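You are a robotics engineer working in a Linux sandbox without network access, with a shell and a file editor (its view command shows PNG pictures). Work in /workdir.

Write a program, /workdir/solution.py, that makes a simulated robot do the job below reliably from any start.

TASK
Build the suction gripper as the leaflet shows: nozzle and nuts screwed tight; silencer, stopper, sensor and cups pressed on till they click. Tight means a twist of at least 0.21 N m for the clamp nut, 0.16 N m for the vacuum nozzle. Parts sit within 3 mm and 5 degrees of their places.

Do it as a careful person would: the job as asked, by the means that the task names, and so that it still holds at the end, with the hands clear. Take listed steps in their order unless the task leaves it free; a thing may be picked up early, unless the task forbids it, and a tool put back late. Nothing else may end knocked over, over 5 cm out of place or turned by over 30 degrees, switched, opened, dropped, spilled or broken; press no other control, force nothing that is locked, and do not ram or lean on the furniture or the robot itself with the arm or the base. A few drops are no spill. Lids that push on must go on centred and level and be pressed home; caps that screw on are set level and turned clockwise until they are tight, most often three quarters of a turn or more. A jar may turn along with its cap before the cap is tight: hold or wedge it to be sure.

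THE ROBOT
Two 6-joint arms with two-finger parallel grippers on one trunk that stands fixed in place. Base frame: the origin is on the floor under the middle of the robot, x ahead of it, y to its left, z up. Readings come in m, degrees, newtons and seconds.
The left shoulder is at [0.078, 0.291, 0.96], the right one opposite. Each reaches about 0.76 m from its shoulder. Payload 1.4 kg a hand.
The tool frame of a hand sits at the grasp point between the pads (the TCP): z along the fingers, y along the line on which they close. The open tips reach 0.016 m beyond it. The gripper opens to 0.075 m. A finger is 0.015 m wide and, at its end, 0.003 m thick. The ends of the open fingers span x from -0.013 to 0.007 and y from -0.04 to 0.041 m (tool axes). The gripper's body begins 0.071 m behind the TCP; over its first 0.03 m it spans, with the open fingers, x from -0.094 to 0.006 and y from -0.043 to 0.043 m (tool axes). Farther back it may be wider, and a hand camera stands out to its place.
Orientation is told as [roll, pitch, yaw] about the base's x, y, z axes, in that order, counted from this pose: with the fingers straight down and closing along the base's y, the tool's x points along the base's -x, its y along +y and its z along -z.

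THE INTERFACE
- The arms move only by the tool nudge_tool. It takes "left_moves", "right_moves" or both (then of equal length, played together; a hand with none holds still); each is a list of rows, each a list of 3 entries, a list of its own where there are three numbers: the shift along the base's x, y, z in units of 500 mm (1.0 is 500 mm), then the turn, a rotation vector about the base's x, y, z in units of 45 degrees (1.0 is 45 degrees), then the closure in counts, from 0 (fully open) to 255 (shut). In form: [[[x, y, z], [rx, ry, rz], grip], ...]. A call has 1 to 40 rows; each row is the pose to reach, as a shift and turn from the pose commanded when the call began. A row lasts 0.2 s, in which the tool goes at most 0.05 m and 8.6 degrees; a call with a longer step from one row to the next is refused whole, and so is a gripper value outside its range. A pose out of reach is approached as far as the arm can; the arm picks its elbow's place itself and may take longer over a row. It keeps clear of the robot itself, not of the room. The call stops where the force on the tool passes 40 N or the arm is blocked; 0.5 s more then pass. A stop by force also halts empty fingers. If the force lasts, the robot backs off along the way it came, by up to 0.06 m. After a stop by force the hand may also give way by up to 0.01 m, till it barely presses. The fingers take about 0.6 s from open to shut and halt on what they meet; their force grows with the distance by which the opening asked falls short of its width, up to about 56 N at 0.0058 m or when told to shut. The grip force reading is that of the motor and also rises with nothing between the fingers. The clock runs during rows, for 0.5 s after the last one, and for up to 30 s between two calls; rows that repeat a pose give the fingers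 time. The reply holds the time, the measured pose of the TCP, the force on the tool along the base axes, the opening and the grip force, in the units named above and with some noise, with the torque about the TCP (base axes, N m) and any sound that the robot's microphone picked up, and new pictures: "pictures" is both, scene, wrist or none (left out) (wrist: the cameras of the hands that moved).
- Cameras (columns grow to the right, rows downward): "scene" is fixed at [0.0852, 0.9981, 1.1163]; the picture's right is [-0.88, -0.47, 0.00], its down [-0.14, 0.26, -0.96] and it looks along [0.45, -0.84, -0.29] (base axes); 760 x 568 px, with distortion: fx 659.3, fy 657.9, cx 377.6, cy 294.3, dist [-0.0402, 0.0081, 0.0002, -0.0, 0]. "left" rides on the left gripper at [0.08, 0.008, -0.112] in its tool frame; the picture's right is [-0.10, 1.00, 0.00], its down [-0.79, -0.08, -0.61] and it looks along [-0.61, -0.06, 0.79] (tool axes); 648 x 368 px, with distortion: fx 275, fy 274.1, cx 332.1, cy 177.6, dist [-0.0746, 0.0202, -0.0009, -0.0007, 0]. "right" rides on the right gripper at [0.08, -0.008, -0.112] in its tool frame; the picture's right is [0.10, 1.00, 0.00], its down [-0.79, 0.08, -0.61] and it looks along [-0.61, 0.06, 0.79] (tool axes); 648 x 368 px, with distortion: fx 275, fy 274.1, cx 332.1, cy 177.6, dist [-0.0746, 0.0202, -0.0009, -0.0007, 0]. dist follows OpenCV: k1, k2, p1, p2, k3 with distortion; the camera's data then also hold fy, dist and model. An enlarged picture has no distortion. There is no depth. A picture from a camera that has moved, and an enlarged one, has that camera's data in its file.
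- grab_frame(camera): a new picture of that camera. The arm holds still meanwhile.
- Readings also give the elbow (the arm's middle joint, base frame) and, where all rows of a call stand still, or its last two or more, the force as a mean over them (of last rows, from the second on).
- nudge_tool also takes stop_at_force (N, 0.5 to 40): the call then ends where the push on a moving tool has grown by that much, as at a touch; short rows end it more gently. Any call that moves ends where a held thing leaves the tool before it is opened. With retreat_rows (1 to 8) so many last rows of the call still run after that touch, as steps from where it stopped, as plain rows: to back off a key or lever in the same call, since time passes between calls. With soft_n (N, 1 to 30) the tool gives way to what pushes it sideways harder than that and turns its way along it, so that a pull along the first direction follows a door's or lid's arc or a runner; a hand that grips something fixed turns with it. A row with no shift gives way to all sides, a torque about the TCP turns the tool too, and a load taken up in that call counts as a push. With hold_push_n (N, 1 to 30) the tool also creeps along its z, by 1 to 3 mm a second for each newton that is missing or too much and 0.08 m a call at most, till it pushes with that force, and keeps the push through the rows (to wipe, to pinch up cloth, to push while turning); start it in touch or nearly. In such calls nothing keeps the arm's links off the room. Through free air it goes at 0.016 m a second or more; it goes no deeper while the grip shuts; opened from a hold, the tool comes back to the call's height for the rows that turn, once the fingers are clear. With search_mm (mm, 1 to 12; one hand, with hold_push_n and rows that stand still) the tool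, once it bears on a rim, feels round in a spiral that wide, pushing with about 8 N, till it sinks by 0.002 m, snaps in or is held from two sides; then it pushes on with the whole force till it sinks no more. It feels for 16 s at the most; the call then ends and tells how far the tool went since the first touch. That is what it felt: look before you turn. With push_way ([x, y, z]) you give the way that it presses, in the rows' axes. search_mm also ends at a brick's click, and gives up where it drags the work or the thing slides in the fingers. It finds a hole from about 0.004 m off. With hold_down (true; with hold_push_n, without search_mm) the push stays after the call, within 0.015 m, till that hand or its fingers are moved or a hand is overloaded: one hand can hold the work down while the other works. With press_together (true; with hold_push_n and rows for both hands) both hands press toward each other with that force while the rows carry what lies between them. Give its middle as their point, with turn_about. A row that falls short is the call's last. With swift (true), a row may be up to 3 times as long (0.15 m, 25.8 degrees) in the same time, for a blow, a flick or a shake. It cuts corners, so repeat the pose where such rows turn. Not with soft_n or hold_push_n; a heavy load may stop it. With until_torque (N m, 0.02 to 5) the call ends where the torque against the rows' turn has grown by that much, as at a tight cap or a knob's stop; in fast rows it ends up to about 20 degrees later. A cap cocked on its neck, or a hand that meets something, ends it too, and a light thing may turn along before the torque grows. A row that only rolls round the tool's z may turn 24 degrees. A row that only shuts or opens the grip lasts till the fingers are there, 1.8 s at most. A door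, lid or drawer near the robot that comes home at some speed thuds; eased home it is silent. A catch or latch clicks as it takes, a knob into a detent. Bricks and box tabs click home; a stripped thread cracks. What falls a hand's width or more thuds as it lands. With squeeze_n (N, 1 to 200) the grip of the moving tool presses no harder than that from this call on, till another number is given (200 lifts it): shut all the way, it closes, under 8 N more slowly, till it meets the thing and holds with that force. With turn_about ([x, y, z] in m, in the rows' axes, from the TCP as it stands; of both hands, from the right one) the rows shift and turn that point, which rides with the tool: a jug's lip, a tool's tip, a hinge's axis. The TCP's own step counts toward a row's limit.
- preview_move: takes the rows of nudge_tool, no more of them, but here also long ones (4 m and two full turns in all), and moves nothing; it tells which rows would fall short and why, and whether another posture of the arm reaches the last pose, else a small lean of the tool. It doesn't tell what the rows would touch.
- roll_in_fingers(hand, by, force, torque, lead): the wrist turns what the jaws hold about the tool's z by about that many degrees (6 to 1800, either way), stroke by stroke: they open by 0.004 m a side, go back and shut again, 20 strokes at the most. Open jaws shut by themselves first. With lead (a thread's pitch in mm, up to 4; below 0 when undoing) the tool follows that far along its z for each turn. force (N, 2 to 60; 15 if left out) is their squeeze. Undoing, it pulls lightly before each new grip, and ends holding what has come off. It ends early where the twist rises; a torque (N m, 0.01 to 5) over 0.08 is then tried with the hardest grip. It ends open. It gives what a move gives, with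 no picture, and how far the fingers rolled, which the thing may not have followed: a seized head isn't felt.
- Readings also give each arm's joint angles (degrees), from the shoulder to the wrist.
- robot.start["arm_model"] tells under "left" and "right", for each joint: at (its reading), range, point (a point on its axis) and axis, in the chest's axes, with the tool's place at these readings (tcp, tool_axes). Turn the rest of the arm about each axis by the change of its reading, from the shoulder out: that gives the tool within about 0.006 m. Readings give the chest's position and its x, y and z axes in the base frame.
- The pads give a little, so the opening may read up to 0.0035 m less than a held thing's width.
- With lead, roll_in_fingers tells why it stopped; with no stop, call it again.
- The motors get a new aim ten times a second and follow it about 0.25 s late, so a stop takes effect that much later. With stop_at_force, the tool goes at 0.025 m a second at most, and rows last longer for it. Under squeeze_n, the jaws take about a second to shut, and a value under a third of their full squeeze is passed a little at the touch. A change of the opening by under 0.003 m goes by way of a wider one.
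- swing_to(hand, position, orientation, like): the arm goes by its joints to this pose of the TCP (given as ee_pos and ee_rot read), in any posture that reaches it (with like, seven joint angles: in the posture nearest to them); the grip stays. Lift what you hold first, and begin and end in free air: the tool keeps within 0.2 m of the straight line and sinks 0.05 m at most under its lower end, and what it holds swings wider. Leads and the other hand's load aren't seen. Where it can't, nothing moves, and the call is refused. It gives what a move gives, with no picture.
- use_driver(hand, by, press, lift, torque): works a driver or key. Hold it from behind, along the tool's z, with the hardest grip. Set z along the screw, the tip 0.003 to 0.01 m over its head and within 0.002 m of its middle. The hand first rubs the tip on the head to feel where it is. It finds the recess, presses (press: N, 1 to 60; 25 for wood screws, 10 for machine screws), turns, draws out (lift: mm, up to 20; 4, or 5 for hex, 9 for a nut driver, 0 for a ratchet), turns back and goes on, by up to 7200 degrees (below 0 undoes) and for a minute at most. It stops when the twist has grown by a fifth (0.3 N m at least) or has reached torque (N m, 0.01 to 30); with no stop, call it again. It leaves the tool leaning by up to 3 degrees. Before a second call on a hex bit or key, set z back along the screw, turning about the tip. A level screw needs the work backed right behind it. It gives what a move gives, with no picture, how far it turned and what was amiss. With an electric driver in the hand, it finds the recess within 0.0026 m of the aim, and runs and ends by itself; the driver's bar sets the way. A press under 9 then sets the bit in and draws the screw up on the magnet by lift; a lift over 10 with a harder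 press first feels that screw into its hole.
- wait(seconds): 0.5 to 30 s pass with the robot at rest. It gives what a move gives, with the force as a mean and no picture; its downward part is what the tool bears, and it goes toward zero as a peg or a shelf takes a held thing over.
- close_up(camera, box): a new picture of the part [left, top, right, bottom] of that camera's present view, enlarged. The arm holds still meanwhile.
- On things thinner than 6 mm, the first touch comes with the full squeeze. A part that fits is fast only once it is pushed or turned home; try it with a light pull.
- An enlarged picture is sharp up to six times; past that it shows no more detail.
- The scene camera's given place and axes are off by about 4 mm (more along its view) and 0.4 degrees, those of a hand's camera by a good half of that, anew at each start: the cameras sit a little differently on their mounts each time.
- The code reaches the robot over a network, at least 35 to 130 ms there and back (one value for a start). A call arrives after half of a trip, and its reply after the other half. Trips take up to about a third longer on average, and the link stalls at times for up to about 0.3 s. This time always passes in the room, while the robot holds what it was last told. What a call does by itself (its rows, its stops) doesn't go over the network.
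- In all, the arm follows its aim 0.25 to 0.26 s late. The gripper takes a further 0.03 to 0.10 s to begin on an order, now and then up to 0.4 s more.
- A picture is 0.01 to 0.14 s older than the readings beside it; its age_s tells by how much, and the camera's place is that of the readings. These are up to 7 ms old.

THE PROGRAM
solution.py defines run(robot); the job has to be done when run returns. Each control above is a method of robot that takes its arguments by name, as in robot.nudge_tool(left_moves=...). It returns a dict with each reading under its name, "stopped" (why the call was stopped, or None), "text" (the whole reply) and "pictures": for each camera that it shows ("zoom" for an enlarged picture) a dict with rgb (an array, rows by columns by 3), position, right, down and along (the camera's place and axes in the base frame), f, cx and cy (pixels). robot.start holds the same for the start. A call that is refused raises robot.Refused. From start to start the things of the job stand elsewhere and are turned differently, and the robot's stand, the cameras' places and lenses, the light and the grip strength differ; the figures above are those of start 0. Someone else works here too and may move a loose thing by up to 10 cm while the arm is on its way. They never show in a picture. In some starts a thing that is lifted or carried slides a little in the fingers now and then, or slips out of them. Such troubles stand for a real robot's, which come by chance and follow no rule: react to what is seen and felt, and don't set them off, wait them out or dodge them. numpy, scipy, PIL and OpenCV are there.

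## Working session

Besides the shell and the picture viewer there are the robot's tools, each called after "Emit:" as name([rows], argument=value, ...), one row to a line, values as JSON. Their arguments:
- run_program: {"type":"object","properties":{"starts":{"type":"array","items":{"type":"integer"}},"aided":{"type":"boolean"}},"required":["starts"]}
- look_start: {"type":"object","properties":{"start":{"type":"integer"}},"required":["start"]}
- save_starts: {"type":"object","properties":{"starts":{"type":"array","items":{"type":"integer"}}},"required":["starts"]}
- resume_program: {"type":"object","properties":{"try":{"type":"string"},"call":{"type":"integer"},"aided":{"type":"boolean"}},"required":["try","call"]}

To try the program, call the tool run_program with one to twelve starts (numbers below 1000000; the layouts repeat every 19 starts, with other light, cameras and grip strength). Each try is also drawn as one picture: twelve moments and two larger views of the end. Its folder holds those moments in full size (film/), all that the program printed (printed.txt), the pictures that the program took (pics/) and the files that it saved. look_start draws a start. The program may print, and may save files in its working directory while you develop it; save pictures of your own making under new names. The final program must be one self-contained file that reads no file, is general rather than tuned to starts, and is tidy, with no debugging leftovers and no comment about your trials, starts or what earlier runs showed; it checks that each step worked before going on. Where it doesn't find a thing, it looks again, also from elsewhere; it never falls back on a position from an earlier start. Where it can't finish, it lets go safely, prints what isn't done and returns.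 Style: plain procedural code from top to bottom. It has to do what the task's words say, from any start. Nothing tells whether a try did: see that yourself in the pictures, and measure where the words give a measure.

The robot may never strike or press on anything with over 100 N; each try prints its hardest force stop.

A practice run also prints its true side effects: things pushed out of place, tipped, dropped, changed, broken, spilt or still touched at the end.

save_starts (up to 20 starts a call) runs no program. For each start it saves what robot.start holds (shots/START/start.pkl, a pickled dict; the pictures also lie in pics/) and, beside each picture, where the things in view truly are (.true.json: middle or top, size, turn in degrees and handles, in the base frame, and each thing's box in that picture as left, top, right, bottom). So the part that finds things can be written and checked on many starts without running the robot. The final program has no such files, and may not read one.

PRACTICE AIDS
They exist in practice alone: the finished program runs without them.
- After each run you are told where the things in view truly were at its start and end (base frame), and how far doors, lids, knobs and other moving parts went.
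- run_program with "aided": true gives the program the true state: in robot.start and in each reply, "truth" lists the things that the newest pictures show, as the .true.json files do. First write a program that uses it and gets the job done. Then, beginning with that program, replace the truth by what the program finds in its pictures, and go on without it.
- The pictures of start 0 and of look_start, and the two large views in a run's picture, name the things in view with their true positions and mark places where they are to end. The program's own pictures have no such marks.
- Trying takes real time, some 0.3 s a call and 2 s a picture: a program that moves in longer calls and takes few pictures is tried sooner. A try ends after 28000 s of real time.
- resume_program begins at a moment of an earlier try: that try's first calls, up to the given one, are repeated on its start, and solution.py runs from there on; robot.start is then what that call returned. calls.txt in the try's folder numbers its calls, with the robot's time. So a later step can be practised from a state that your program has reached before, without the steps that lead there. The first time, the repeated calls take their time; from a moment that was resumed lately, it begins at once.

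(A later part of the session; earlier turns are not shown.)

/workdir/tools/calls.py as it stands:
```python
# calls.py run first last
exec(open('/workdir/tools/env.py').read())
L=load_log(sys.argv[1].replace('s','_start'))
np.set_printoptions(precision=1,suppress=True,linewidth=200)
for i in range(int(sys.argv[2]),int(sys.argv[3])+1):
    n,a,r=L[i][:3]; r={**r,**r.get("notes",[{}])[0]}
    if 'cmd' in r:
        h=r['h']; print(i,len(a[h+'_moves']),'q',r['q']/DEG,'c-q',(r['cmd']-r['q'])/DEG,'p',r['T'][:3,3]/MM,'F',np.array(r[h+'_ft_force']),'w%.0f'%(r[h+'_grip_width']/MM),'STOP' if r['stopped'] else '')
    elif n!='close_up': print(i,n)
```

Emit:
run_program(starts=[66,76,77,78,79,82,91,94,92,87,126,127])

```text
start 66: the program ran to its end; ended at 3405 s after 1756 calls; force stops 0; side effects: none; picture: runs/032_start66/film.png
truly, at the start (base frame, m): hub plate middle [0.445, 0.245, 0.759], turned 175.0 degrees; long arm middle [0.671, 0.542, 0.76], turned 89.0 degrees; long arm middle [0.292, 0.416, 0.76], turned 26.0 degrees; short arm middle [0.423, 0.501, 0.76], turned -148.0 degrees; short arm middle [0.577, 0.398, 0.76], turned -77.0 degrees; clamp nut middle [0.546, 0.5, 0.747], turned 173.0 degrees; suction cup middle [0.616, -0.214, 0.753], turned -1.0 degrees; clamp nut middle [0.451, 0.379, 0.747], turned 12.0 degrees; suction cup middle [0.436, 0.001, 0.753], turned -23.0 degrees; clamp nut middle [0.574, 0.051, 0.747], turned -30.0 degrees; suction cup middle [0.41, 0.118, 0.753], turned -99.0 degrees; clamp nut middle [0.504, 0.046, 0.747], turned 96.0 degrees; suction cup middle [0.423, -0.155, 0.753], turned -73.0 degrees; vacuum nozzle middle [0.633, 0.119, 0.757], turned -92.0 degrees; silencer middle [0.695, -0.133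, 0.752], turned 92.0 degrees; sheet sensor middle [0.349, 0.097, 0.769], turned -33.0 degrees
truly, at the end (base frame, m): hub plate middle [0.446, 0.247, 0.759], turned 174.0 degrees; long arm middle [0.543, 0.298, 0.772], turned 28.0 degrees; long arm middle [0.529, 0.176, 0.772], turned -41.0 degrees; short arm middle [0.361, 0.309, 0.772], turned 139.0 degrees; short arm middle [0.35, 0.204, 0.772], turned -151.0 degrees; clamp nut middle [0.501, 0.275, 0.773], turned -107.0 degrees; suction cup middle [0.584, 0.32, 0.795], turned 64.0 degrees; clamp nut middle [0.493, 0.207, 0.773], turned -49.0 degrees; suction cup middle [0.321, 0.189, 0.795], turned 10.0 degrees; clamp nut middle [0.378, 0.22, 0.773], turned -9.0 degrees; suction cup middle [0.336, 0.33, 0.795], turned -66.0 degrees; clamp nut middle [0.385, 0.287, 0.773], turned 151.0 degrees; suction cup middle [0.564, 0.145, 0.795], turned -40.0 degrees; vacuum nozzle middle [0.439, 0.247, 0.769], turned -88.0 degrees; silencer middle [0.439, 0.247, 0.791], turned 179.0 degrees; sheet sensor middle [0.443, 0.284, 0.771], turned 11.0 degrees
The suction gripper is built.
troubles 1

start 76: the program ran to its end; ended at 3176 s after 1685 calls; force stops 0; side effects: none; picture: runs/032_start76/film.png
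truly, at the start (base frame, m): hub plate middle [0.505, 0.158, 0.759], turned -90.0 degrees; long arm middle [0.502, 0.387, 0.76], turned -55.0 degrees; long arm middle [0.622, 0.521, 0.76], turned 39.0 degrees; short arm middle [0.658, 0.353, 0.76], turned 107.0 degrees; short arm middle [0.393, 0.513, 0.76], turned -112.0 degrees; clamp nut middle [0.615, 0.265, 0.747], turned -91.0 degrees; suction cup middle [0.467, -0.007, 0.753], turned 65.0 degrees; clamp nut middle [0.415, 0.421, 0.747], turned 28.0 degrees; suction cup middle [0.507, -0.095, 0.753], turned 131.0 degrees; clamp nut middle [0.386, 0.199, 0.747], turned -148.0 degrees; suction cup middle [0.6, -0.375, 0.753], turned 167.0 degrees; clamp nut middle [0.493, -0.211, 0.747], turned -66.0 degrees; suction cup middle [0.562, 0.006, 0.753], turned 153.0 degrees; vacuum nozzle middle [0.661, 0.103, 0.757], turned -27.0 degrees; silencer middle [0.326, -0.089, 0.752], turned -123.0 degrees; sheet sensor middle [0.436, -0.26, 0.769], turned -118.0 degrees
truly, at the end (base frame, m): hub plate middle [0.45, 0.18, 0.759], turned -103.0 degrees; long arm middle [0.53, 0.255, 0.772], turned 42.0 degrees; long arm middle [0.41, 0.282, 0.772], turned 113.0 degrees; short arm middle [0.481, 0.08, 0.772], turned -68.0 degrees; short arm middle [0.379, 0.104, 0.772], turned -138.0 degrees; clamp nut middle [0.428, 0.238, 0.773], turned -121.0 degrees; suction cup middle [0.392, 0.325, 0.795], turned 72.0 degrees; clamp nut middle [0.495, 0.223, 0.773], turned -18.0 degrees; suction cup middle [0.355, 0.082, 0.795], turned 139.0 degrees; clamp nut middle [0.469, 0.11, 0.773], turned 171.0 degrees; suction cup middle [0.493, 0.05, 0.795], turned -142.0 degrees; clamp nut middle [0.403, 0.125, 0.773], turned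 -62.0 degrees; suction cup middle [0.565, 0.287, 0.795], turned -172.0 degrees; vacuum nozzle middle [0.449, 0.174, 0.769], turned -37.0 degrees; silencer middle [0.449, 0.174, 0.791], turned -94.0 degrees; sheet sensor middle [0.413, 0.182, 0.771], turned -38.0 degrees
The suction gripper is built.
troubles 1

start 77: the program ran to its end; ended at 3208 s after 1619 calls; force stops 0; side effects: none; picture: runs/032_start77/film.png
truly, at the start (base frame, m): hub plate middle [0.437, 0.085, 0.759], turned 87.0 degrees; long arm middle [0.732, 0.371, 0.76], turned 20.0 degrees; long arm middle [0.623, 0.216, 0.76], turned 108.0 degrees; short arm middle [0.449, 0.304, 0.76], turned 29.0 degrees; short arm middle [0.512, 0.399, 0.76], turned 4.0 degrees; clamp nut middle [0.283, 0.255, 0.747], turned 91.0 degrees; suction cup middle [0.635, 0.103, 0.753], turned -50.0 degrees; clamp nut middle [0.313, 0.408, 0.747], turned -78.0 degrees; suction cup middle [0.484, -0.121, 0.753], turned 26.0 degrees; clamp nut middle [0.283, 0.078, 0.747], turned -135.0 degrees; suction cup middle [0.319, -0.28, 0.753], turned 171.0 degrees; clamp nut middle [0.29, -0.11, 0.747], turned 66.0 degrees; suction cup middle [0.461, -0.305, 0.753], turned 68.0 degrees; vacuum nozzle middle [0.658, -0.031, 0.757], turned 114.0 degrees; silencer middle [0.424, -0.217, 0.752], turned 35.0 degrees; sheet sensor middle [0.293, -0.214, 0.769], turned 9.0 degrees
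truly, at the end (base frame, m): hub plate middle [0.421, 0.104, 0.759], turned 77.0 degrees; long arm middle [0.34, 0.031, 0.772], turned -139.0 degrees; long arm middle [0.46, 0.002, 0.772], turned -68.0 degrees; short arm middle [0.392, 0.205, 0.772], turned 112.0 degrees; short arm middle [0.494, 0.181, 0.772], turned 42.0 degrees; clamp nut middle [0.376, 0.062, 0.773], turned 49.0 degrees; suction cup middle [0.518, 0.202, 0.795], turned -50.0 degrees; clamp nut middle [0.469, 0.159, 0.773], turned -144.0 degrees; suction cup middle [0.38, 0.235, 0.795], turned 71.0 degrees; clamp nut middle [0.442, 0.046, 0.773], turned -168.0 degrees; suction cup middle [0.304, 0.0, 0.795], turned -145.0 degrees; clamp nut middle [0.403, 0.175, 0.773], turned 87.0 degrees; suction cup middle [0.477, -0.042, 0.795], turned 96.0 degrees; vacuum nozzle middle [0.423, 0.111, 0.769], turned -171.0 degrees; silencer middle [0.423, 0.111, 0.791], turned 62.0 degrees; sheet sensor middle [0.459, 0.102, 0.771], turned 67.0 degrees
The suction gripper is built.
troubles 1

start 78: the program ran to its end; ended at 1000 s after 236 calls; force stops 0; side effects: none; picture: runs/032_start78/film.png
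truly, at the start (base frame, m): hub plate middle [0.555, 0.071, 0.759], turned 166.0 degrees; long arm middle [0.508, 0.214, 0.76], turned -1.0 degrees; long arm middle [0.547, 0.409, 0.76], turned 97.0 degrees; short arm middle [0.665, 0.3, 0.76], turned 85.0 degrees; short arm middle [0.561, 0.276, 0.76], turned -25.0 degrees; clamp nut middle [0.42, 0.27, 0.747], turned -26.0 degrees; suction cup middle [0.657, -0.086, 0.753], turned -92.0 degrees; clamp nut middle [0.443, 0.329, 0.747], turned -67.0 degrees; suction cup middle [0.679, -0.204, 0.753], turned -135.0 degrees; clamp nut middle [0.395, 0.061, 0.747], turned 101.0 degrees; suction cup middle [0.34, -0.176, 0.753], turned 169.0 degrees; clamp nut middle [0.505, -0.088, 0.747], turned -75.0 degrees; suction cup middle [0.492, -0.359, 0.753], turned 85.0 degrees; vacuum nozzle middle [0.383, -0.048, 0.757], turned -162.0 degrees; silencer middle [0.507, -0.292, 0.752], turned 167.0 degrees; sheet sensor middle [0.483, -0.204, 0.769], turned 128.0 degrees
truly, at the end (base frame, m): hub plate middle [0.416, 0.115, 0.759], turned 167.0 degrees; long arm middle [0.555, 0.228, 0.76], turned 3.0 degrees; long arm middle [0.547, 0.409, 0.76], turned 97.0 degrees; short arm middle [0.665, 0.3, 0.76], turned 85.0 degrees; short arm middle [0.561, 0.276, 0.76], turned -25.0 degrees; clamp nut middle [0.42, 0.27, 0.747], turned -26.0 degrees; suction cup middle [0.657, -0.086, 0.753], turned -92.0 degrees; clamp nut middle [0.443, 0.329, 0.747], turned -67.0 degrees; suction cup middle [0.679, -0.204, 0.753], turned -135.0 degrees; clamp nut middle [0.344, 0.317, 0.747], turned 142.0 degrees; suction cup middle [0.34, -0.176, 0.753], turned 169.0 degrees; clamp nut middle [0.505, -0.088, 0.747], turned -75.0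 degrees; suction cup middle [0.492, -0.359, 0.753], turned 85.0 degrees; vacuum nozzle middle [0.383, -0.048, 0.757], turned -162.0 degrees; silencer middle [0.507, -0.292, 0.752], turned 167.0 degrees; sheet sensor middle [0.483, -0.204, 0.769], turned 128.0 degrees
Not done: nozzle, long, long, short, short, nut, nut, nut, nut, silencer, stopper, sensor, cup, cup, cup, cup
troubles 16

start 79: the program ran to its end; ended at 2781 s after 1424 calls; force stops 0; side effects: none; picture: runs/032_start79/film.png
truly, at the start (base frame, m): hub plate middle [0.437, -0.034, 0.759], turned -110.0 degrees; long arm middle [0.608, 0.114, 0.76], turned 106.0 degrees; long arm middle [0.509, 0.321, 0.76], turned 13.0 degrees; short arm middle [0.464, 0.203, 0.76], turned 58.0 degrees; short arm middle [0.3, 0.316, 0.76], turned 15.0 degrees; clamp nut middle [0.295, 0.18, 0.747], turned 59.0 degrees; suction cup middle [0.467, -0.421, 0.753], turned 137.0 degrees; clamp nut middle [0.467, -0.197, 0.747], turned 173.0 degrees; suction cup middle [0.604, -0.548, 0.753], turned -129.0 degrees; clamp nut middle [0.264, -0.155, 0.747], turned -110.0 degrees; suction cup middle [0.604, -0.102, 0.753], turned -79.0 degrees; clamp nut middle [0.283, 0.033, 0.747], turned 98.0 degrees; suction cup middle [0.33, -0.317, 0.753], turned -104.0 degrees; vacuum nozzle middle [0.268, -0.3, 0.757], turned 86.0 degrees; silencer middle [0.631, -0.285, 0.752], turned 147.0 degrees; sheet sensor middle [0.575, -0.012, 0.769], turned -79.0 degrees
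truly, at the end (base frame, m): hub plate middle [0.381, -0.012, 0.759], turned -99.0 degrees; long arm middle [0.336, 0.087, 0.772], turned 116.0 degrees; long arm middle [0.457, 0.067, 0.772], turned 45.0 degrees; short arm middle [0.419, -0.111, 0.772], turned -65.0 degrees; short arm middle [0.314, -0.093, 0.772], turned -135.0 degrees; clamp nut middle [0.423, 0.033, 0.773], turned 65.0 degrees; suction cup middle [0.433, -0.14, 0.795], turned 171.0 degrees; clamp nut middle [0.338, -0.07, 0.773], turned 177.0 degrees; suction cup middle [0.49, 0.101, 0.795], turned -54.0 degrees; clamp nut middle [0.405, -0.081, 0.773], turned -156.0 degrees; suction cup middle [0.315, 0.13, 0.795], turned -30.0 degrees; clamp nut middle [0.356, 0.044, 0.773], turned 67.0 degrees; suction cup middle [0.292, -0.116, 0.795], turned -68.0 degrees; vacuum nozzle middle [0.38, -0.018, 0.769], turned 136.0 degrees; silencer middle [0.38, -0.018, 0.791], turned -173.0 degrees; sheet sensor middle [0.344, -0.012, 0.771], turned -94.0 degrees
The suction gripper is built.
troubles 0

start 82: the program ran to its end; ended at 3231 s after 1708 calls; force stops 0; side effects: none; picture: runs/032_start82/film.png
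truly, at the start (base frame, m): hub plate middle [0.439, 0.013, 0.759], turned -23.0 degrees; long arm middle [0.466, 0.229, 0.76], turned 96.0 degrees; long arm middle [0.263, 0.202, 0.76], turned 76.0 degrees; short arm middle [0.463, 0.457, 0.76], turned 71.0 degrees; short arm middle [0.625, 0.309, 0.76], turned 121.0 degrees; clamp nut middle [0.334, 0.346, 0.747], turned 118.0 degrees; suction cup middle [0.441, -0.362, 0.753], turned -110.0 degrees; clamp nut middle [0.402, 0.182, 0.747], turned 168.0 degrees; suction cup middle [0.649, -0.345, 0.753], turned -35.0 degrees; clamp nut middle [0.385, 0.282, 0.747], turned 128.0 degrees; suction cup middle [0.431, -0.155, 0.753], turned 149.0 degrees; clamp nut middle [0.296, -0.237, 0.747], turned -175.0 degrees; suction cup middle [0.61, -0.433, 0.753], turned 121.0 degrees; vacuum nozzle middle [0.524, -0.309, 0.757], turned 92.0 degrees; silencer middle [0.275, -0.083, 0.752], turned -145.0 degrees; sheet sensor middle [0.468, -0.296, 0.769], turned 17.0 degrees
truly, at the end (base frame, m): hub plate middle [0.392, -0.004, 0.759], turned -85.0 degrees; long arm middle [0.446, 0.091, 0.772], turned 59.0 degrees; long arm middle [0.324, 0.081, 0.772], turned 130.0 degrees; short arm middle [0.348, -0.1, 0.772], turned -119.0 degrees; short arm middle [0.453, -0.091, 0.772], turned -50.0 degrees; clamp nut middle [0.354, 0.045, 0.773], turned 39.0 degrees; suction cup middle [0.332, -0.128, 0.795], turned -71.0 degrees; clamp nut middle [0.422, 0.05, 0.773], turned 134.0 degrees; suction cup middle [0.47, 0.132, 0.795], turned 13.0 degrees; clamp nut middle [0.432, -0.065, 0.773], turned 58.0 degrees; suction cup middle [0.474, -0.115, 0.795], turned 148.0 degrees; clamp nut middle [0.364, -0.071, 0.773],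 turned -158.0 degrees; suction cup middle [0.293, 0.117, 0.795], turned -163.0 degrees; vacuum nozzle middle [0.393, -0.01, 0.769], turned 135.0 degrees; silencer middle [0.393, -0.01, 0.791], turned -151.0 degrees; sheet sensor middle [0.356, -0.013, 0.771], turned 110.0 degrees
The suction gripper is built.
troubles 0

start 91: the program ran to its end; ended at 3305 s after 1669 calls; force stops 0; side effects: none; picture: runs/032_start91/film.png
truly, at the start (base frame, m): hub plate middle [0.513, 0.035, 0.759], turned 180.0 degrees; long arm middle [0.403, 0.227, 0.76], turned -59.0 degrees; long arm middle [0.411, 0.356, 0.76], turned 149.0 degrees; short arm middle [0.507, 0.196, 0.76], turned 83.0 degrees; short arm middle [0.567, 0.36, 0.76], turned -117.0 degrees; clamp nut middle [0.368, 0.132, 0.747], turned 41.0 degrees; suction cup middle [0.505, -0.176, 0.753], turned 80.0 degrees; clamp nut middle [0.281, -0.083, 0.747], turned 139.0 degrees; suction cup middle [0.487, -0.095, 0.753], turned -159.0 degrees; clamp nut middle [0.313, -0.153, 0.747], turned 70.0 degrees; suction cup middle [0.493, -0.389, 0.753], turned -67.0 degrees; clamp nut middle [0.408, -0.397, 0.747], turned -177.0 degrees; suction cup middle [0.551, -0.555, 0.753], turned -40.0 degrees; vacuum nozzle middle [0.468, -0.28, 0.757], turned 106.0 degrees; silencer middle [0.486, -0.232, 0.752], turned 179.0 degrees; sheet sensor middle [0.618, -0.089, 0.769], turned -143.0 degrees
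truly, at the end (base frame, m): hub plate middle [0.399, 0.089, 0.759], turned 158.0 degrees; long arm middle [0.506, 0.112, 0.772], turned 13.0 degrees; long arm middle [0.459, -0.002, 0.772], turned -57.0 degrees; short arm middle [0.335, 0.173, 0.772], turned 123.0 degrees; short arm middle [0.295, 0.075, 0.772], turned -167.0 degrees; clamp nut middle [0.434, 0.038, 0.773], turned -5.0 degrees; suction cup middle [0.552, 0.122, 0.795], turned 133.0 degrees; clamp nut middle [0.353, 0.145, 0.773], turned 125.0 degrees; suction cup middle [0.485, -0.042, 0.795], turned -157.0 degrees; clamp nut middle [0.327, 0.082, 0.773], turned 78.0 degrees; suction cup middle [0.263, 0.068, 0.795], turned 5.0 degrees; suction cup middle [0.317, 0.2, 0.795], turned 52.0 degrees; vacuum nozzle middle [0.393, 0.092, 0.769], turned -97.0 degrees; silencer middle [0.393, 0.092, 0.791], turned -122.0 degrees; sheet sensor middle [0.407, 0.126, 0.771], turned -96.0 degrees; blanking stopper middle [0.379, 0.057, 0.754], turned -74.0 degrees
The suction gripper is built.
troubles 0

start 94: the program ran to its end; ended at 3576 s after 1901 calls; force stops 0; side effects: none; picture: runs/032_start94/film.png
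truly, at the start (base frame, m): hub plate middle [0.499, 0.146, 0.759], turned -88.0 degrees; long arm middle [0.46, 0.493, 0.76], turned 94.0 degrees; long arm middle [0.436, 0.301, 0.76], turned 13.0 degrees; short arm middle [0.251, 0.219, 0.76], turned -70.0 degrees; short arm middle [0.257, 0.408, 0.76], turned 38.0 degrees; clamp nut middle [0.347, 0.164, 0.747], turned -126.0 degrees; suction cup middle [0.428, -0.238, 0.753], turned 50.0 degrees; clamp nut middle [0.336, 0.105, 0.747], turned 142.0 degrees; suction cup middle [0.282, 0.015, 0.753], turned -156.0 degrees; clamp nut middle [0.554, 0.289, 0.747], turned -81.0 degrees; suction cup middle [0.472, -0.01, 0.753], turned -24.0 degrees; clamp nut middle [0.237, -0.214, 0.747], turned -110.0 degrees; suction cup middle [0.43, -0.328, 0.753], turned -108.0 degrees; vacuum nozzle middle [0.354, -0.366, 0.757], turned -50.0 degrees; silencer middle [0.34, 0.042, 0.752], turned -145.0 degrees; sheet sensor middle [0.285, 0.129, 0.769], turned 78.0 degrees
truly, at the end (base frame, m): hub plate middle [0.44, 0.188, 0.759], turned -94.0 degrees; long arm middle [0.385, 0.282, 0.772], turned 121.0 degrees; long arm middle [0.507, 0.274, 0.772], turned 51.0 degrees; short arm middle [0.382, 0.101, 0.772], turned -129.0 degrees; short arm middle [0.486, 0.094, 0.772], turned -59.0 degrees; clamp nut middle [0.41, 0.242, 0.773], turned -150.0 degrees; suction cup middle [0.503, 0.066, 0.795], turned 83.0 degrees; clamp nut middle [0.47, 0.121, 0.773], turned 84.0 degrees; suction cup middle [0.361, 0.075, 0.795], turned -137.0 degrees; clamp nut middle [0.478, 0.237, 0.773], turned 138.0 degrees; suction cup middle [0.361, 0.323, 0.795], turned 108.0 degrees; clamp nut middle [0.402, 0.126, 0.773], turned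 -89.0 degrees; suction cup middle [0.537, 0.311, 0.795], turned 8.0 degrees; vacuum nozzle middle [0.44, 0.181, 0.769], turned 56.0 degrees; silencer middle [0.44, 0.181, 0.791], turned -67.0 degrees; sheet sensor middle [0.403, 0.184, 0.771], turned 115.0 degrees
The suction gripper is built.
troubles 17

start 92: the program ran to its end; ended at 3499 s after 1766 calls; force stops 0; side effects: none; picture: runs/032_start92/film.png
truly, at the start (base frame, m): hub plate middle [0.482, 0.06, 0.759], turned -15.0 degrees; long arm middle [0.621, 0.253, 0.76], turned 103.0 degrees; long arm middle [0.486, 0.43, 0.76], turned -153.0 degrees; short arm middle [0.757, 0.341, 0.76], turned -126.0 degrees; short arm middle [0.371, 0.242, 0.76], turned 25.0 degrees; clamp nut middle [0.487, 0.291, 0.747], turned 157.0 degrees; suction cup middle [0.691, -0.434, 0.753], turned 19.0 degrees; clamp nut middle [0.465, 0.35, 0.747], turned 132.0 degrees; suction cup middle [0.433, -0.379, 0.753], turned 0.0 degrees; clamp nut middle [0.418, -0.088, 0.747], turned 81.0 degrees; suction cup middle [0.634, -0.089, 0.753], turned 11.0 degrees; clamp nut middle [0.476, -0.124, 0.747], turned 104.0 degrees; suction cup middle [0.347, -0.176, 0.753], turned -50.0 degrees; vacuum nozzle middle [0.662, -0.18, 0.757], turned 60.0 degrees; silencer middle [0.526, -0.159, 0.752], turned -18.0 degrees; sheet sensor middle [0.376, -0.326, 0.769], turned 125.0 degrees
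truly, at the end (base frame, m): hub plate middle [0.407, 0.118, 0.759], turned -91.0 degrees; long arm middle [0.469, 0.208, 0.772], turned 54.0 degrees; long arm middle [0.347, 0.209, 0.772], turned 124.0 degrees; short arm middle [0.459, 0.027, 0.772], turned -56.0 degrees; short arm middle [0.353, 0.028, 0.772], turned -126.0 degrees; clamp nut middle [0.374, 0.17, 0.773], turned 92.0 degrees; suction cup middle [0.497, 0.247, 0.795], turned 131.0 degrees; clamp nut middle [0.441, 0.054, 0.773], turned 68.0 degrees; suction cup middle [0.335, 0.001, 0.795], turned 64.0 degrees; clamp nut middle [0.373, 0.054, 0.773], turned 75.0 degrees; suction cup middle [0.32, 0.248, 0.795], turned 35.0 degrees; clamp nut middle [0.442, 0.17, 0.773], turned 107.0 degrees; suction cup middle [0.477, 0.0, 0.795], turned -37.0 degrees; vacuum nozzle middle [0.407, 0.112, 0.769], turned 108.0 degrees; silencer middle [0.407, 0.112, 0.791], turned 10.0 degrees; sheet sensor middle [0.37, 0.112, 0.771], turned -87.0 degrees
The suction gripper is built.
troubles 0

start 87: the program ran to its end; ended at 3156 s after 1581 calls; force stops 0; side effects: none; picture: runs/032_start87/film.png
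truly, at the start (base frame, m): hub plate middle [0.612, 0.125, 0.759], turned -88.0 degrees; long arm middle [0.568, 0.275, 0.76], turned 7.0 degrees; long arm middle [0.524, 0.481, 0.76], turned 122.0 degrees; short arm middle [0.341, 0.498, 0.76], turned 61.0 degrees; short arm middle [0.368, 0.176, 0.76], turned 156.0 degrees; clamp nut middle [0.55, 0.392, 0.747], turned 96.0 degrees; suction cup middle [0.52, -0.188, 0.753], turned -57.0 degrees; clamp nut middle [0.461, 0.335, 0.747], turned 90.0 degrees; suction cup middle [0.536, -0.055, 0.753], turned -177.0 degrees; clamp nut middle [0.493, -0.257, 0.747], turned -92.0 degrees; suction cup middle [0.751, -0.293, 0.753], turned -98.0 degrees; clamp nut middle [0.357, -0.09, 0.747], turned -71.0 degrees; suction cup middle [0.528, -0.354, 0.753], turned -39.0 degrees; vacuum nozzle middle [0.645, -0.342, 0.757], turned -16.0 degrees; silencer middle [0.484, -0.053, 0.752], turned 152.0 degrees; sheet sensor middle [0.478, -0.113, 0.749], turned -89.0 degrees
truly, at the end (base frame, m): hub plate middle [0.394, 0.107, 0.759], turned -90.0 degrees; long arm middle [0.454, 0.198, 0.772], turned 56.0 degrees; long arm middle [0.332, 0.197, 0.772], turned 126.0 degrees; short arm middle [0.342, 0.015, 0.772], turned -124.0 degrees; short arm middle [0.447, 0.017, 0.772], turned -55.0 degrees; clamp nut middle [0.36, 0.158, 0.773], turned -57.0 degrees; suction cup middle [0.466, -0.01, 0.795], turned -32.0 degrees; clamp nut middle [0.429, 0.043, 0.773], turned -3.0 degrees; suction cup middle [0.481, 0.237, 0.795], turned -140.0 degrees; clamp nut middle [0.428, 0.159, 0.773], turned -75.0 degrees; suction cup middle [0.324, -0.012, 0.795], turned -68.0 degrees; clamp nut middle [0.361, 0.042, 0.773], turned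 -73.0 degrees; suction cup middle [0.304, 0.235, 0.795], turned 30.0 degrees; vacuum nozzle middle [0.394, 0.101, 0.769], turned 55.0 degrees; silencer middle [0.394, 0.101, 0.791], turned -176.0 degrees; sheet sensor middle [0.357, 0.1, 0.771], turned 5.0 degrees
The suction gripper is built.
troubles 0

start 126: the program ran to its end; ended at 3228 s after 1708 calls; force stops 1, the hardest at 40 N; side effects: none; picture: runs/032_start126/film.png
truly, at the start (base frame, m): hub plate middle [0.515, 0.256, 0.759], turned -90.0 degrees; long arm middle [0.622, 0.561, 0.76], turned -10.0 degrees; long arm middle [0.402, 0.574, 0.76], turned -28.0 degrees; short arm middle [0.454, 0.487, 0.76], turned -173.0 degrees; short arm middle [0.63, 0.321, 0.76], turned 84.0 degrees; clamp nut middle [0.327, 0.408, 0.747], turned -106.0 degrees; suction cup middle [0.658, 0.217, 0.753], turned -166.0 degrees; clamp nut middle [0.514, 0.438, 0.747], turned -98.0 degrees; suction cup middle [0.743, -0.09, 0.753], turned -75.0 degrees; clamp nut middle [0.392, 0.199, 0.747], turned -78.0 degrees; suction cup middle [0.49, -0.184, 0.753], turned 14.0 degrees; clamp nut middle [0.394, 0.304, 0.747], turned 2.0 degrees; suction cup middle [0.598, -0.254, 0.753], turned 163.0 degrees; vacuum nozzle middle [0.348, -0.136, 0.757], turned -47.0 degrees; silencer middle [0.429, -0.164, 0.752], turned 172.0 degrees; sheet sensor middle [0.319, 0.101, 0.769], turned 121.0 degrees
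truly, at the end (base frame, m): hub plate middle [0.48, 0.278, 0.759], turned -102.0 degrees; long arm middle [0.559, 0.354, 0.772], turned 43.0 degrees; long arm middle [0.438, 0.379, 0.772], turned 113.0 degrees; short arm middle [0.41, 0.2, 0.772], turned -137.0 degrees; short arm middle [0.513, 0.178, 0.772], turned -66.0 degrees; clamp nut middle [0.5, 0.208, 0.773], turned -163.0 degrees; suction cup middle [0.526, 0.148, 0.795], turned 179.0 degrees; clamp nut middle [0.524, 0.321, 0.773], turned -108.0 degrees; suction cup middle [0.386, 0.178, 0.795], turned -41.0 degrees; clamp nut middle [0.433, 0.222, 0.773], turned -101.0 degrees; suction cup middle [0.42, 0.423, 0.795], turned 121.0 degrees; clamp nut middle [0.457, 0.335, 0.773], turned -6.0 degrees; suction cup middle [0.593, 0.386, 0.795], turned -114.0 degrees; vacuum nozzle middle [0.478, 0.272, 0.769], turned -96.0 degrees; silencer middle [0.478, 0.272, 0.791], turned -147.0 degrees; sheet sensor middle [0.442, 0.279, 0.771], turned 142.0 degrees
The suction gripper is built.
troubles 2

start 127: the program ran to its end; ended at 3659 s after 1922 calls; force stops 0; side effects: none; picture: runs/032_start127/film.png
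truly, at the start (base frame, m): hub plate middle [0.615, 0.083, 0.759], turned -99.0 degrees; long arm middle [0.737, 0.369, 0.76], turned -136.0 degrees; long arm middle [0.424, 0.212, 0.76], turned 0.0 degrees; short arm middle [0.61, 0.328, 0.76], turned -58.0 degrees; short arm middle [0.384, 0.044, 0.76], turned 70.0 degrees; clamp nut middle [0.48, 0.071, 0.747], turned 111.0 degrees; suction cup middle [0.417, -0.131, 0.753], turned 58.0 degrees; clamp nut middle [0.412, 0.304, 0.747], turned -126.0 degrees; suction cup middle [0.428, -0.428, 0.753], turned -179.0 degrees; clamp nut middle [0.455, 0.124, 0.747], turned 106.0 degrees; suction cup middle [0.476, -0.347, 0.755], turned 175.0 degrees; clamp nut middle [0.545, -0.234, 0.747], turned 1.0 degrees; suction cup middle [0.383, -0.262, 0.753], turned 165.0 degrees; vacuum nozzle middle [0.803, -0.344, 0.757], turned 101.0 degrees; silencer middle [0.564, -0.372, 0.752], turned 79.0 degrees; sheet sensor middle [0.572, -0.172, 0.769], turned -76.0 degrees
truly, at the end (base frame, m): hub plate middle [0.452, 0.241, 0.759], turned -89.0 degrees; long arm middle [0.389, 0.33, 0.772], turned 127.0 degrees; long arm middle [0.511, 0.333, 0.772], turned 56.0 degrees; short arm middle [0.507, 0.152, 0.772], turned -54.0 degrees; short arm middle [0.402, 0.149, 0.772], turned -124.0 degrees; clamp nut middle [0.485, 0.294, 0.773], turned 94.0 degrees; suction cup middle [0.384, 0.122, 0.795], turned 85.0 degrees; clamp nut middle [0.417, 0.292, 0.773], turned -156.0 degrees; suction cup middle [0.526, 0.126, 0.795], turned -99.0 degrees; clamp nut middle [0.488, 0.178, 0.773], turned 114.0 degrees; suction cup middle [0.537, 0.373, 0.795], turned -10.0 degrees; clamp nut middle [0.42, 0.176, 0.773], turned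 17.0 degrees; suction cup middle [0.36, 0.368, 0.795], turned -99.0 degrees; vacuum nozzle middle [0.452, 0.235, 0.769], turned 160.0 degrees; silencer middle [0.452, 0.235, 0.791], turned 75.0 degrees; sheet sensor middle [0.415, 0.234, 0.771], turned -10.0 degrees
The suction gripper is built.
troubles 2
```

```bash
cd /workdir && ls runs | tail -15 && cat runs/032_start78/trace.txt | cut -c1-200 | head -120
```

```text
029_start68
030_start73
031_start73
032_start126
032_start127
032_start66
032_start76
032_start77
032_start78
032_start79
032_start82
032_start87
032_start91
032_start92
032_start94
25 49s studied left 8 [0.4  1.26 1.45 1.3  1.74 1.36 0.62 1.6  2.33]
43 95s studied right 8 [0.81 1.89 1.04 1.38 2.51 1.29 1.57 1.59 1.74]
69 146s patches long [0.47 0.47 0.47 0.45 0.35 0.35]
71 151s   try long [0.53 0.45 0.75] 0.81 
73 158s   try long [0.5  0.22 0.75] 0.76 
73 158s patches short [0.48 0.45 0.43 0.38]
75 167s   try short [0.55 0.28 0.75] 0.82 
77 172s   try short [0.65 0.3  0.75] 0.86 
77 172s patches cup [0.74 0.73 0.68 0.66]
80 184s   try cup [ 0.49 -0.36  0.76] 0.95 
82 188s   try cup [ 0.34 -0.18  0.76] 0.95 
84 192s   try cup [ 0.66 -0.08  0.76] 0.83 
86 196s   try cup [ 0.68 -0.2   0.76] 0.85 
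86 196s patches sensor [0.66 0.4  0.37 0.26 0.15 0.14 0.13 0.13 0.12]
88 202s   try sensor [ 0.48 -0.2   0.79] 0.62 
90 205s   try sensor [ 0.51 -0.21  0.75] 0.63 
90 205s patches stopper [0.66]
92 210s   try stopper [ 0.54 -0.24  0.76] 0.88 
92 210s patches silencer [0.57 0.54 0.51 0.43 0.41]
94 214s   try silencer [ 0.51 -0.29  0.75] 0.88 
94 214s patches nut [0.7  0.69 0.63 0.62 0.56 0.52 0.51 0.44 0.42 0.39 0.36 0.33]
97 223s   try nut [0.44 0.33 0.75] 0.91 
99 226s   try nut [0.41 0.28 0.75] 0.90 
102 235s   try nut [ 0.5  -0.09  0.75] 0.82 
105 246s   try nut [0.39 0.06 0.75] 0.84 
105 246s patches nozzle [0.64 0.43 0.41 0.4  0.4  0.39 0.39 0.39 0.37 0.37 0.37 0.36]
108 257s   try nozzle [ 0.38 -0.05  0.76] 0.73 tilt 178
108 257s missing {}
109 261s == checkpoint survey
109 261s stand [0.41 0.12] 167 cost 4.2 ['nut']
109 261s bring nut to [0.34 0.32] yaw 40 tilt 0 cost 2.6
109 261s pick nut [0.39 0.06 0.74] {'hand': 'left', 'lean': 0, 'rank': 0} 0.6
113 282s   sounded 0.85 1.5 1.2 sag 1.2
113 282s   seen nut 0.84 [-0.75 -0.19  0.56  0.04  0.03  7.46]
115 286s   sounded 0.85 0.1 0.0 sag 1.3
115 286s   seen nut 0.83 [-0.67 -0.49 -0.19  0.02  0.05 -9.14]
119 293s   width 26.2 [ 0.03 -0.01  0.96 -0.22  0.09  0.03]
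121 298s   in hand 0.89 [-0.48 -0.07  0.43  0.12  1.61 -0.01]
128 309s   sounded 0.90 -4.1 -2.4 sag -1.7
128 309s   seen nut 0.90 [ 0.1   0.85 -0.25  0.    0.04  6.21]
128 309s pick hub [0.55 0.08 0.74] {'hand': 'left', 'lean': None, 'rank': None} -18.7
131 316s   sounded 0.94 -1.6 -1.3 sag -0.1
131 316s   seen assembly 0.94 [-0.68  0.7  -0.25 -0.01  0.03  0.06]
133 321s   sounded 0.92 -0.6 -0.2 sag -0.3
133 321s   seen assembly 0.92 [-0.19 -0.18 -0.05 -0.03  0.03  0.02]
135 327s   width 9.2 [ 0.32  0.23 -0.35 -0.1  -0.05  0.16]
144 344s   sounded 0.95 0.2 0.1 sag -0.1
144 344s   seen assembly 0.94 [ 0.92  0.72  0.11 -0.05  0.03  0.58]
144 344s   slid 11 [-0.96  1.84  0.11  0.    0.    0.45]
144 344s stand [0.41 0.12] 167 cost 1.5 ['long']
144 344s bring long to [0.36 0.4 ] yaw 20 tilt 0 cost 2.4
144 344s pick long [0.46 0.22 0.74] {'hand': 'left', 'lean': 0, 'rank': 0} 0.6
147 355s   sounded 0.76 -0.0 -0.0 sag -1.2
147 355s   seen long 0.76 [-0.4  -1.96  0.72 -0.02 -0.07  0.13]
149 359s   seen long 0.18 [-9.36  8.71 -0.71  0.   -0.03  2.47]
151 362s   sounded 0.82 -2.0 -0.7 sag -2.0
151 362s   seen long 0.81 [47.15 10.91 -0.69  0.05  0.01  3.68]
152 366s TROUBLE the long lies differently than planned
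154 370s stand [0.41 0.12] 167 cost 0.5 []
155 372s == checkpoint 1
155 372s bring nozzle to [ 0.35 -0.36] yaw -160 tilt 90 cost 15.1
155 372s pick nozzle [ 0.38 -0.05  0.77] {'hand': 'right', 'lean': 44, 'rank': 0} 5.0
159 411s   seen nozzle 0.46 [ -4.86  -5.31  -0.36  -0.72  -2.26 -40.47]
159 411s TROUBLE the nozzle lies differently than planned
159 411s stand [0.41 0.12] 167 cost 0.5 []
160 413s == checkpoint 1
160 413s bring nozzle to [ 0.35 -0.36] yaw -159 tilt 90 cost 15.5
160 413s pick nozzle [ 0.37 -0.05  0.77] {'hand': 'right', 'lean': 46, 'rank': 0} 5.2
163 446s   seen nozzle 0.45 [-1.4  -2.46 -0.33 -0.6  -0.74 16.18]
163 446s TROUBLE the nozzle lies differently than planned
163 446s stand [0.41 0.12] 167 cost 0.5 []
164 448s == checkpoint 1
164 448s bring nozzle to [ 0.34 -0.01] yaw -128 tilt 90 cost 15.3
164 448s pick nozzle [ 0.37 -0.06  0.77] {'hand': 'left', 'lean': -36, 'rank': 0} 5.6
169 492s   seen nozzle 0.75 [  9.27   7.11   0.55   1.94   0.3  -23.36]
169 492s TROUBLE the nozzle lies differently than planned
169 492s stand [0.41 0.12] 167 cost 0.5 []
170 494s == checkpoint 1
170 494s bring nozzle to [ 0.35 -0.36] yaw 20 tilt 90 cost 15.3
170 494s pick nozzle [ 0.38 -0.05  0.77] {'hand': 'right', 'lean': -36, 'rank': 0} 5.4
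176 540s   seen nozzle 0.81 [  0.66   2.78   0.01   0.18   0.39 -29.14]
176 540s TROUBLE the nozzle lies differently than planned
176 540s stand [0.41 0.12] 167 cost 0.5 []
177 541s == checkpoint 1
177 541s bring nozzle to [ 0.36 -0.44] yaw 170 tilt 90 cost 15.5
177 541s pick nozzle [ 0.38 -0.05  0.77] {'hand': 'right', 'lean': 46, 'rank': 0} 5.2
181 578s   seen nozzle 0.44 [-10.53  -9.65  -0.84  -0.7   -0.51  -8.55]
181 578s TROUBLE the nozzle lies differently than planned
181 578s stand [0.41 0.12] 167 cost 0.5 []
182 580s == checkpoint 1
182 580s bring nozzle to [ 0.35 -0.36] yaw -159 tilt 90 cost 15.5
182 580s pick nozzle [ 0.37 -0.06  0.77] {'hand': 'right', 'lean': 46, 'rank': 0} 5.2
185 613s   seen nozzle 0.42 [ -1.53  -0.84   0.66  -0.74  -1.74 -15.96]
185 613s TROUBLE the nozzle lies differently than planned
185 613s stand [0.41 0.12] 167 cost 0.5 []
186 615s == checkpoint 1
186 615s bring nozzle to [ 0.34 -0.01] yaw -127 tilt 90 cost 15.2
186 615s pick nozzle [ 0.37 -0.06  0.77] {'hand': 'left', 'lean': -36, 'rank': 0} 5.6
191 658s   seen nozzle 0.71 [12.12  8.82  0.11  0.57  0.89  2.9 ]
191 658s TROUBLE the nozzle lies differently than planned
191 658s stand [0.41 0.12] 167 cost 0.5 []
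192 660s == checkpoint 1
192 660s bring nozzle to [ 0.36 -0.44] yaw 172 tilt 90 cost 15.9
192 660s pick nozzle [ 0.38 -0.05  0.77] {'hand': 'right', 'lean': 48, 'rank': 0} 5.4
197 703s   seen nozzle 0.44 [-11.36  -7.46  -1.1   -0.52  -0.16  35.25]
197 703s TROUBLE the nozzle lies differently than planned
197 703s stand [0.41 0.12] 167 cost 0.5 []
198 705s == checkpoint 1
198 705s bring nozzle to [ 0.34 -0.01] yaw -128 tilt 90 cost 15.3
198 705s pick nozzle [ 0.37 -0.06  0.77] {'hand': 'left', 'lean': -36, 'rank': 0} 5.5
203 748s   seen nozzle 0.73 [ 10.92   7.09   1.2    1.78   0.37 -26.97]
203 748s TROUBLE the nozzle lies differently than planned
203 748s stand [0.41 0.12] 167 cost 0.5 []
204 750s == checkpoint 1
204 750s bring nozzle to [ 0.36 -0.44] yaw 171 tilt 90 cost 15.9
204 750s pick nozzle [ 0.38 -0.05  0.77] {'hand': 'right', 'lean': 48, 'rank': 0} 5.4
209 793s   seen nozzle 0.41 [-9.47 -8.12 -1.4  -1.38 -2.16  7.94]
209 793s TROUBLE the nozzle lies differently than planned
209 793s stand [0.41 0.12] 167 cost 0.5 []
210 795s == checkpoint 1
```

```bash
cd /workdir && cat src/95_job.py && wc -l src/*.py
```

```text
# ---------------------------------------------------------------- the job

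def wake_up():
    blank = np.zeros(MAP.shape[:2], np.uint8)
    bench.update(bare=blank.copy(), seen=blank.copy(), relief=blank, stands=[])
    parts[:] = [dict(kind="hub", pose=flat_pose(0.5, 0.1), state="lost")]
    sightings.clear()
    for step in STEPS:
        step.update(part=None, done=False)
    STEPS[0].update(part=parts[0], done=True)
    relocate(parts[0], parts[0]["pose"])
    for hand in HANDS:
        arms[hand] = new_arm()
        balance_white(hand)
    take_readings(robot.start)
    for hand in HANDS:
        anchor(hand, np.clip(arms[hand]["joints"], LOWEST, HIGHEST))
        sight_fingers(hand)


def free_hand(hand):
    """After a mishap: puts back what the hand still holds, or notes where it was lost."""
    arm, part = arms[hand], arms[hand]["load"]
    if part is parts[0]:
        return release_hub(hand)
    if part:
        set_grip(hand, 0)
        if is_holding(hand):
            withdraw(hand)
            return put_down(hand, part["pose"])
        part.update(state="lost", pose=tool_pose(hand) @ part["in hand"])
        arm["load"] = None
    if tool_pose(hand)[2, 3] < SAFE:
        if is_holding(hand) and arm["grip"] == 255:
            set_grip(hand, arm["opening"] + 0.013)
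        withdraw(hand)


def take_stock(attempt):
    """Frees the hands, finds all that is not known to be anywhere, and readies the hub."""
    for hand in HANDS:
        free_hand(hand)
    hub = parts[0]
    tour = [(hand, x + 0.04 * np.sin(attempt), y + 0.05 * np.sin(2 * attempt), roll + 40 * np.sin(4 * attempt)) for hand, x, y, roll in TOUR]
    if hub["state"] == "lost":
        relocate(hub, find_hub((views_round(hub["pose"][:3, 3]) if bench["stands"] else []) + tour))
        hub["state"] = "loose"
        bench["stands"].append(np.r_[hub["pose"][:2, 3], yaw_of(hub["pose"])])
    for hand in HANDS:
        if good_sightings(hand) < 6:
            study_hub(hand)
    gone = [part for part in parts if part["state"] == "lost"]
    parts[:] = [part for part in parts if part["state"] != "lost"]
    for part in gone:
        survey(views_round(part["pose"][:3, 3]))
    if any(missing(kind) for kind in NEEDED):
        survey(tour[::-1], last_resort=True)
        log("missing", {kind: missing(kind) for kind in NEEDED if missing(kind)})  #dbg
        checkpoint("survey")  #dbg
    set_up_hub()
    gather_far_parts()


def open_steps():
    return [step["kind"] for step in STEPS if not step["done"]]


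def build():
    setbacks = 0
    while open_steps() and setbacks < 16:
        try:
            take_stock(setbacks)
            while open_steps():
                checkpoint(str(17 - len(open_steps())))  #dbg
                mount(open_steps()[0])
                setbacks = 0
        except (Trouble, robot.Refused) as trouble:
            print("Beginning again:", trouble)
            log("TROUBLE", trouble)  #dbg
            setbacks += 1


def run(the_robot):
    global robot
    robot = the_robot
    wake_up()
    build()
    for action in (free_hand, free_hand, park):
        for hand in HANDS:
            try:
                action(hand)
            except (Trouble, robot.Refused) as trouble:
                print("While clearing the hands:", trouble)
    print("Not done: " + ", ".join(open_steps()) if open_steps() else "The suction gripper is built.")
    89 src/10_geometry.py
   153 src/20_models.py
   125 src/30_arms.py
   154 src/40_motion.py
   132 src/45_travel.py
   247 src/50_vision.py
   125 src/60_calibration.py
   176 src/70_survey.py
   360 src/80_handling.py
   387 src/90_assembly.py
    96 src/95_job.py
  2044 total
```

```bash
cd /workdir && ls runs/032_start78 runs/032_start78/pics | head -20; cat tools/multi.py; python3 tools/calls.py 032s78 100 112 | cut -c1-160; grep -i -n "nozzle" runs/032_start78/*.txt | grep -v trace | head
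```

```text
runs/032_start78:
calls.txt
film
film.png
log.pkl
pics
printed.txt
solution.py
state_1.pkl
state_survey.pkl
trace.txt

runs/032_start78/pics:
000_left.json
000_left.png
000_right.json
000_right.png
000_scene.json
000_scene.png
002_zoom.json
# multi.py run:call,run:call ... cols scale [crop]  (suffix r = raw)
exec(open('/workdir/tools/env.py').read())
a=sys.argv[1:]; cols=int(a[1]); k=float(a[2]); ims=[]; cache={}
for it in a[0].split(','):
    if ':' in it: run,it=it.split(':')
    raw=it.endswith('r'); i=int(it.rstrip('r'))
    if run not in cache: cache={run:load_log(run.replace('s','_start'))}
    l=cache[run][i]; F=l[2].get('fits')
    if F and not raw:
        for f in F:
            if f.get('shape'): SHAPES['assembly']=SHAPES['hub']+[dict(p,frame=T@p['frame']) for kk,T in f['shape'] for p in SHAPES[kk]]
        im=overlay(pic_of_fit(l,F[0]),[(f['kind'],f['T']) for f in F[-2:]],k,'',F[-1]['others']); t='%s:%d '%(run[3:],i)+' '.join('%.2f'%f['quality'] for f in F[-2:])
    else: im=Image.fromarray(cv2.resize(read_rgb(l[2]['pictures']['zoom']),None,fx=k,fy=k,interpolation=cv2.INTER_AREA)); t='%s:%d'%(run[3:],i)
    im=np.array(im)
    if len(a)>3: w=int(im.shape[0]*float(a[3])/2); im=np.ascontiguousarray(im[:,im.shape[1]//2-w:im.shape[1]//2+w])
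    cv2.putText(im,t,(3,12),0,.45,(255,255,255),3);cv2.putText(im,t,(3,12),0,.45,(0,0,160)); ims.append(Image.fromarray(im))
mont(ims,'/tmp/m.png',cols)
100 13 q [ 34.9   8.1 104.5  60.6   0.1  -0.1] c-q [ 0.1 -0.3  0.3 -0.5 -0.1  0.1] p [293.6 466.4 939.6] F [2.2 1.9 0.8] w0 
101 18 q [25.2 49.6 59.4 60.5  0.8  1.4] c-q [ 0.1 -0.6  0.7 -0.2 -0.2  0. ] p [485.3 -96.5 862.8] F [-1.8 -0.8 -0.8] w0 
103 18 q [-34.9   7.7 105.1  60.1  -0.2   0.1] c-q [-0.1  0.2 -0.2 -0.   0.2 -0.1] p [ 298.2 -465.8  939.4] F [ 0.3 -0.4 -0.3] w0 
104 19 q [-36.   46.2  70.3  62.7  -1.   -0.1] c-q [-0.2 -0.4 -0.2 -0.   0.6 -0.2] p [393.6  58.3 846. ] F [-4.1  3.4 -1. ] w0 
106 19 q [ 35.    7.9 104.9  60.    0.1  -0.3] c-q [-0.1 -0.1 -0.1  0.  -0.1  0.3] p [293.4 467.5 938.6] F [1.9 0.3 0.8] w0 
107 19 q [38.2 45.3 70.8 64.1  0.8  1.3] c-q [-0.1  0.3 -0.8  0.1 -0.3  0. ] p [379.7 -44.9 851.3] F [-1.7 -0.7 -0.9] w0 
109 wait
110 19 q [-34.8   8.6 104.5  60.1  -0.1  -0.4] c-q [-0.2 -0.6  0.3 -0.1  0.1  0.4] p [ 300.7 -466.4  937.4] F [ 2.5 -1.3  1.1] w0 
111 2 q [ 34.9   7.8 104.9  60.    0.1  -0.2] c-q [ 0.1 -0.1 -0.1 -0.  -0.1  0.2] p [293.7 466.9 938.8] F [-1.9 -0.4 -1.4] w45 
112 18 q [-36.1  45.2  72.   61.8  -1.   -3.5] c-q [-0.  -0.3 -0.1 -0.1  0.6  0.2] p [391.8  61.8 846.2] F [ 0.4 -1.6  0.1] w45 
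runs/032_start78/printed.txt:1:Not done: nozzle, long, long, short, short, nut, nut, nut, nut, silencer, stopper, sensor, cup, cup, cup, cup
```

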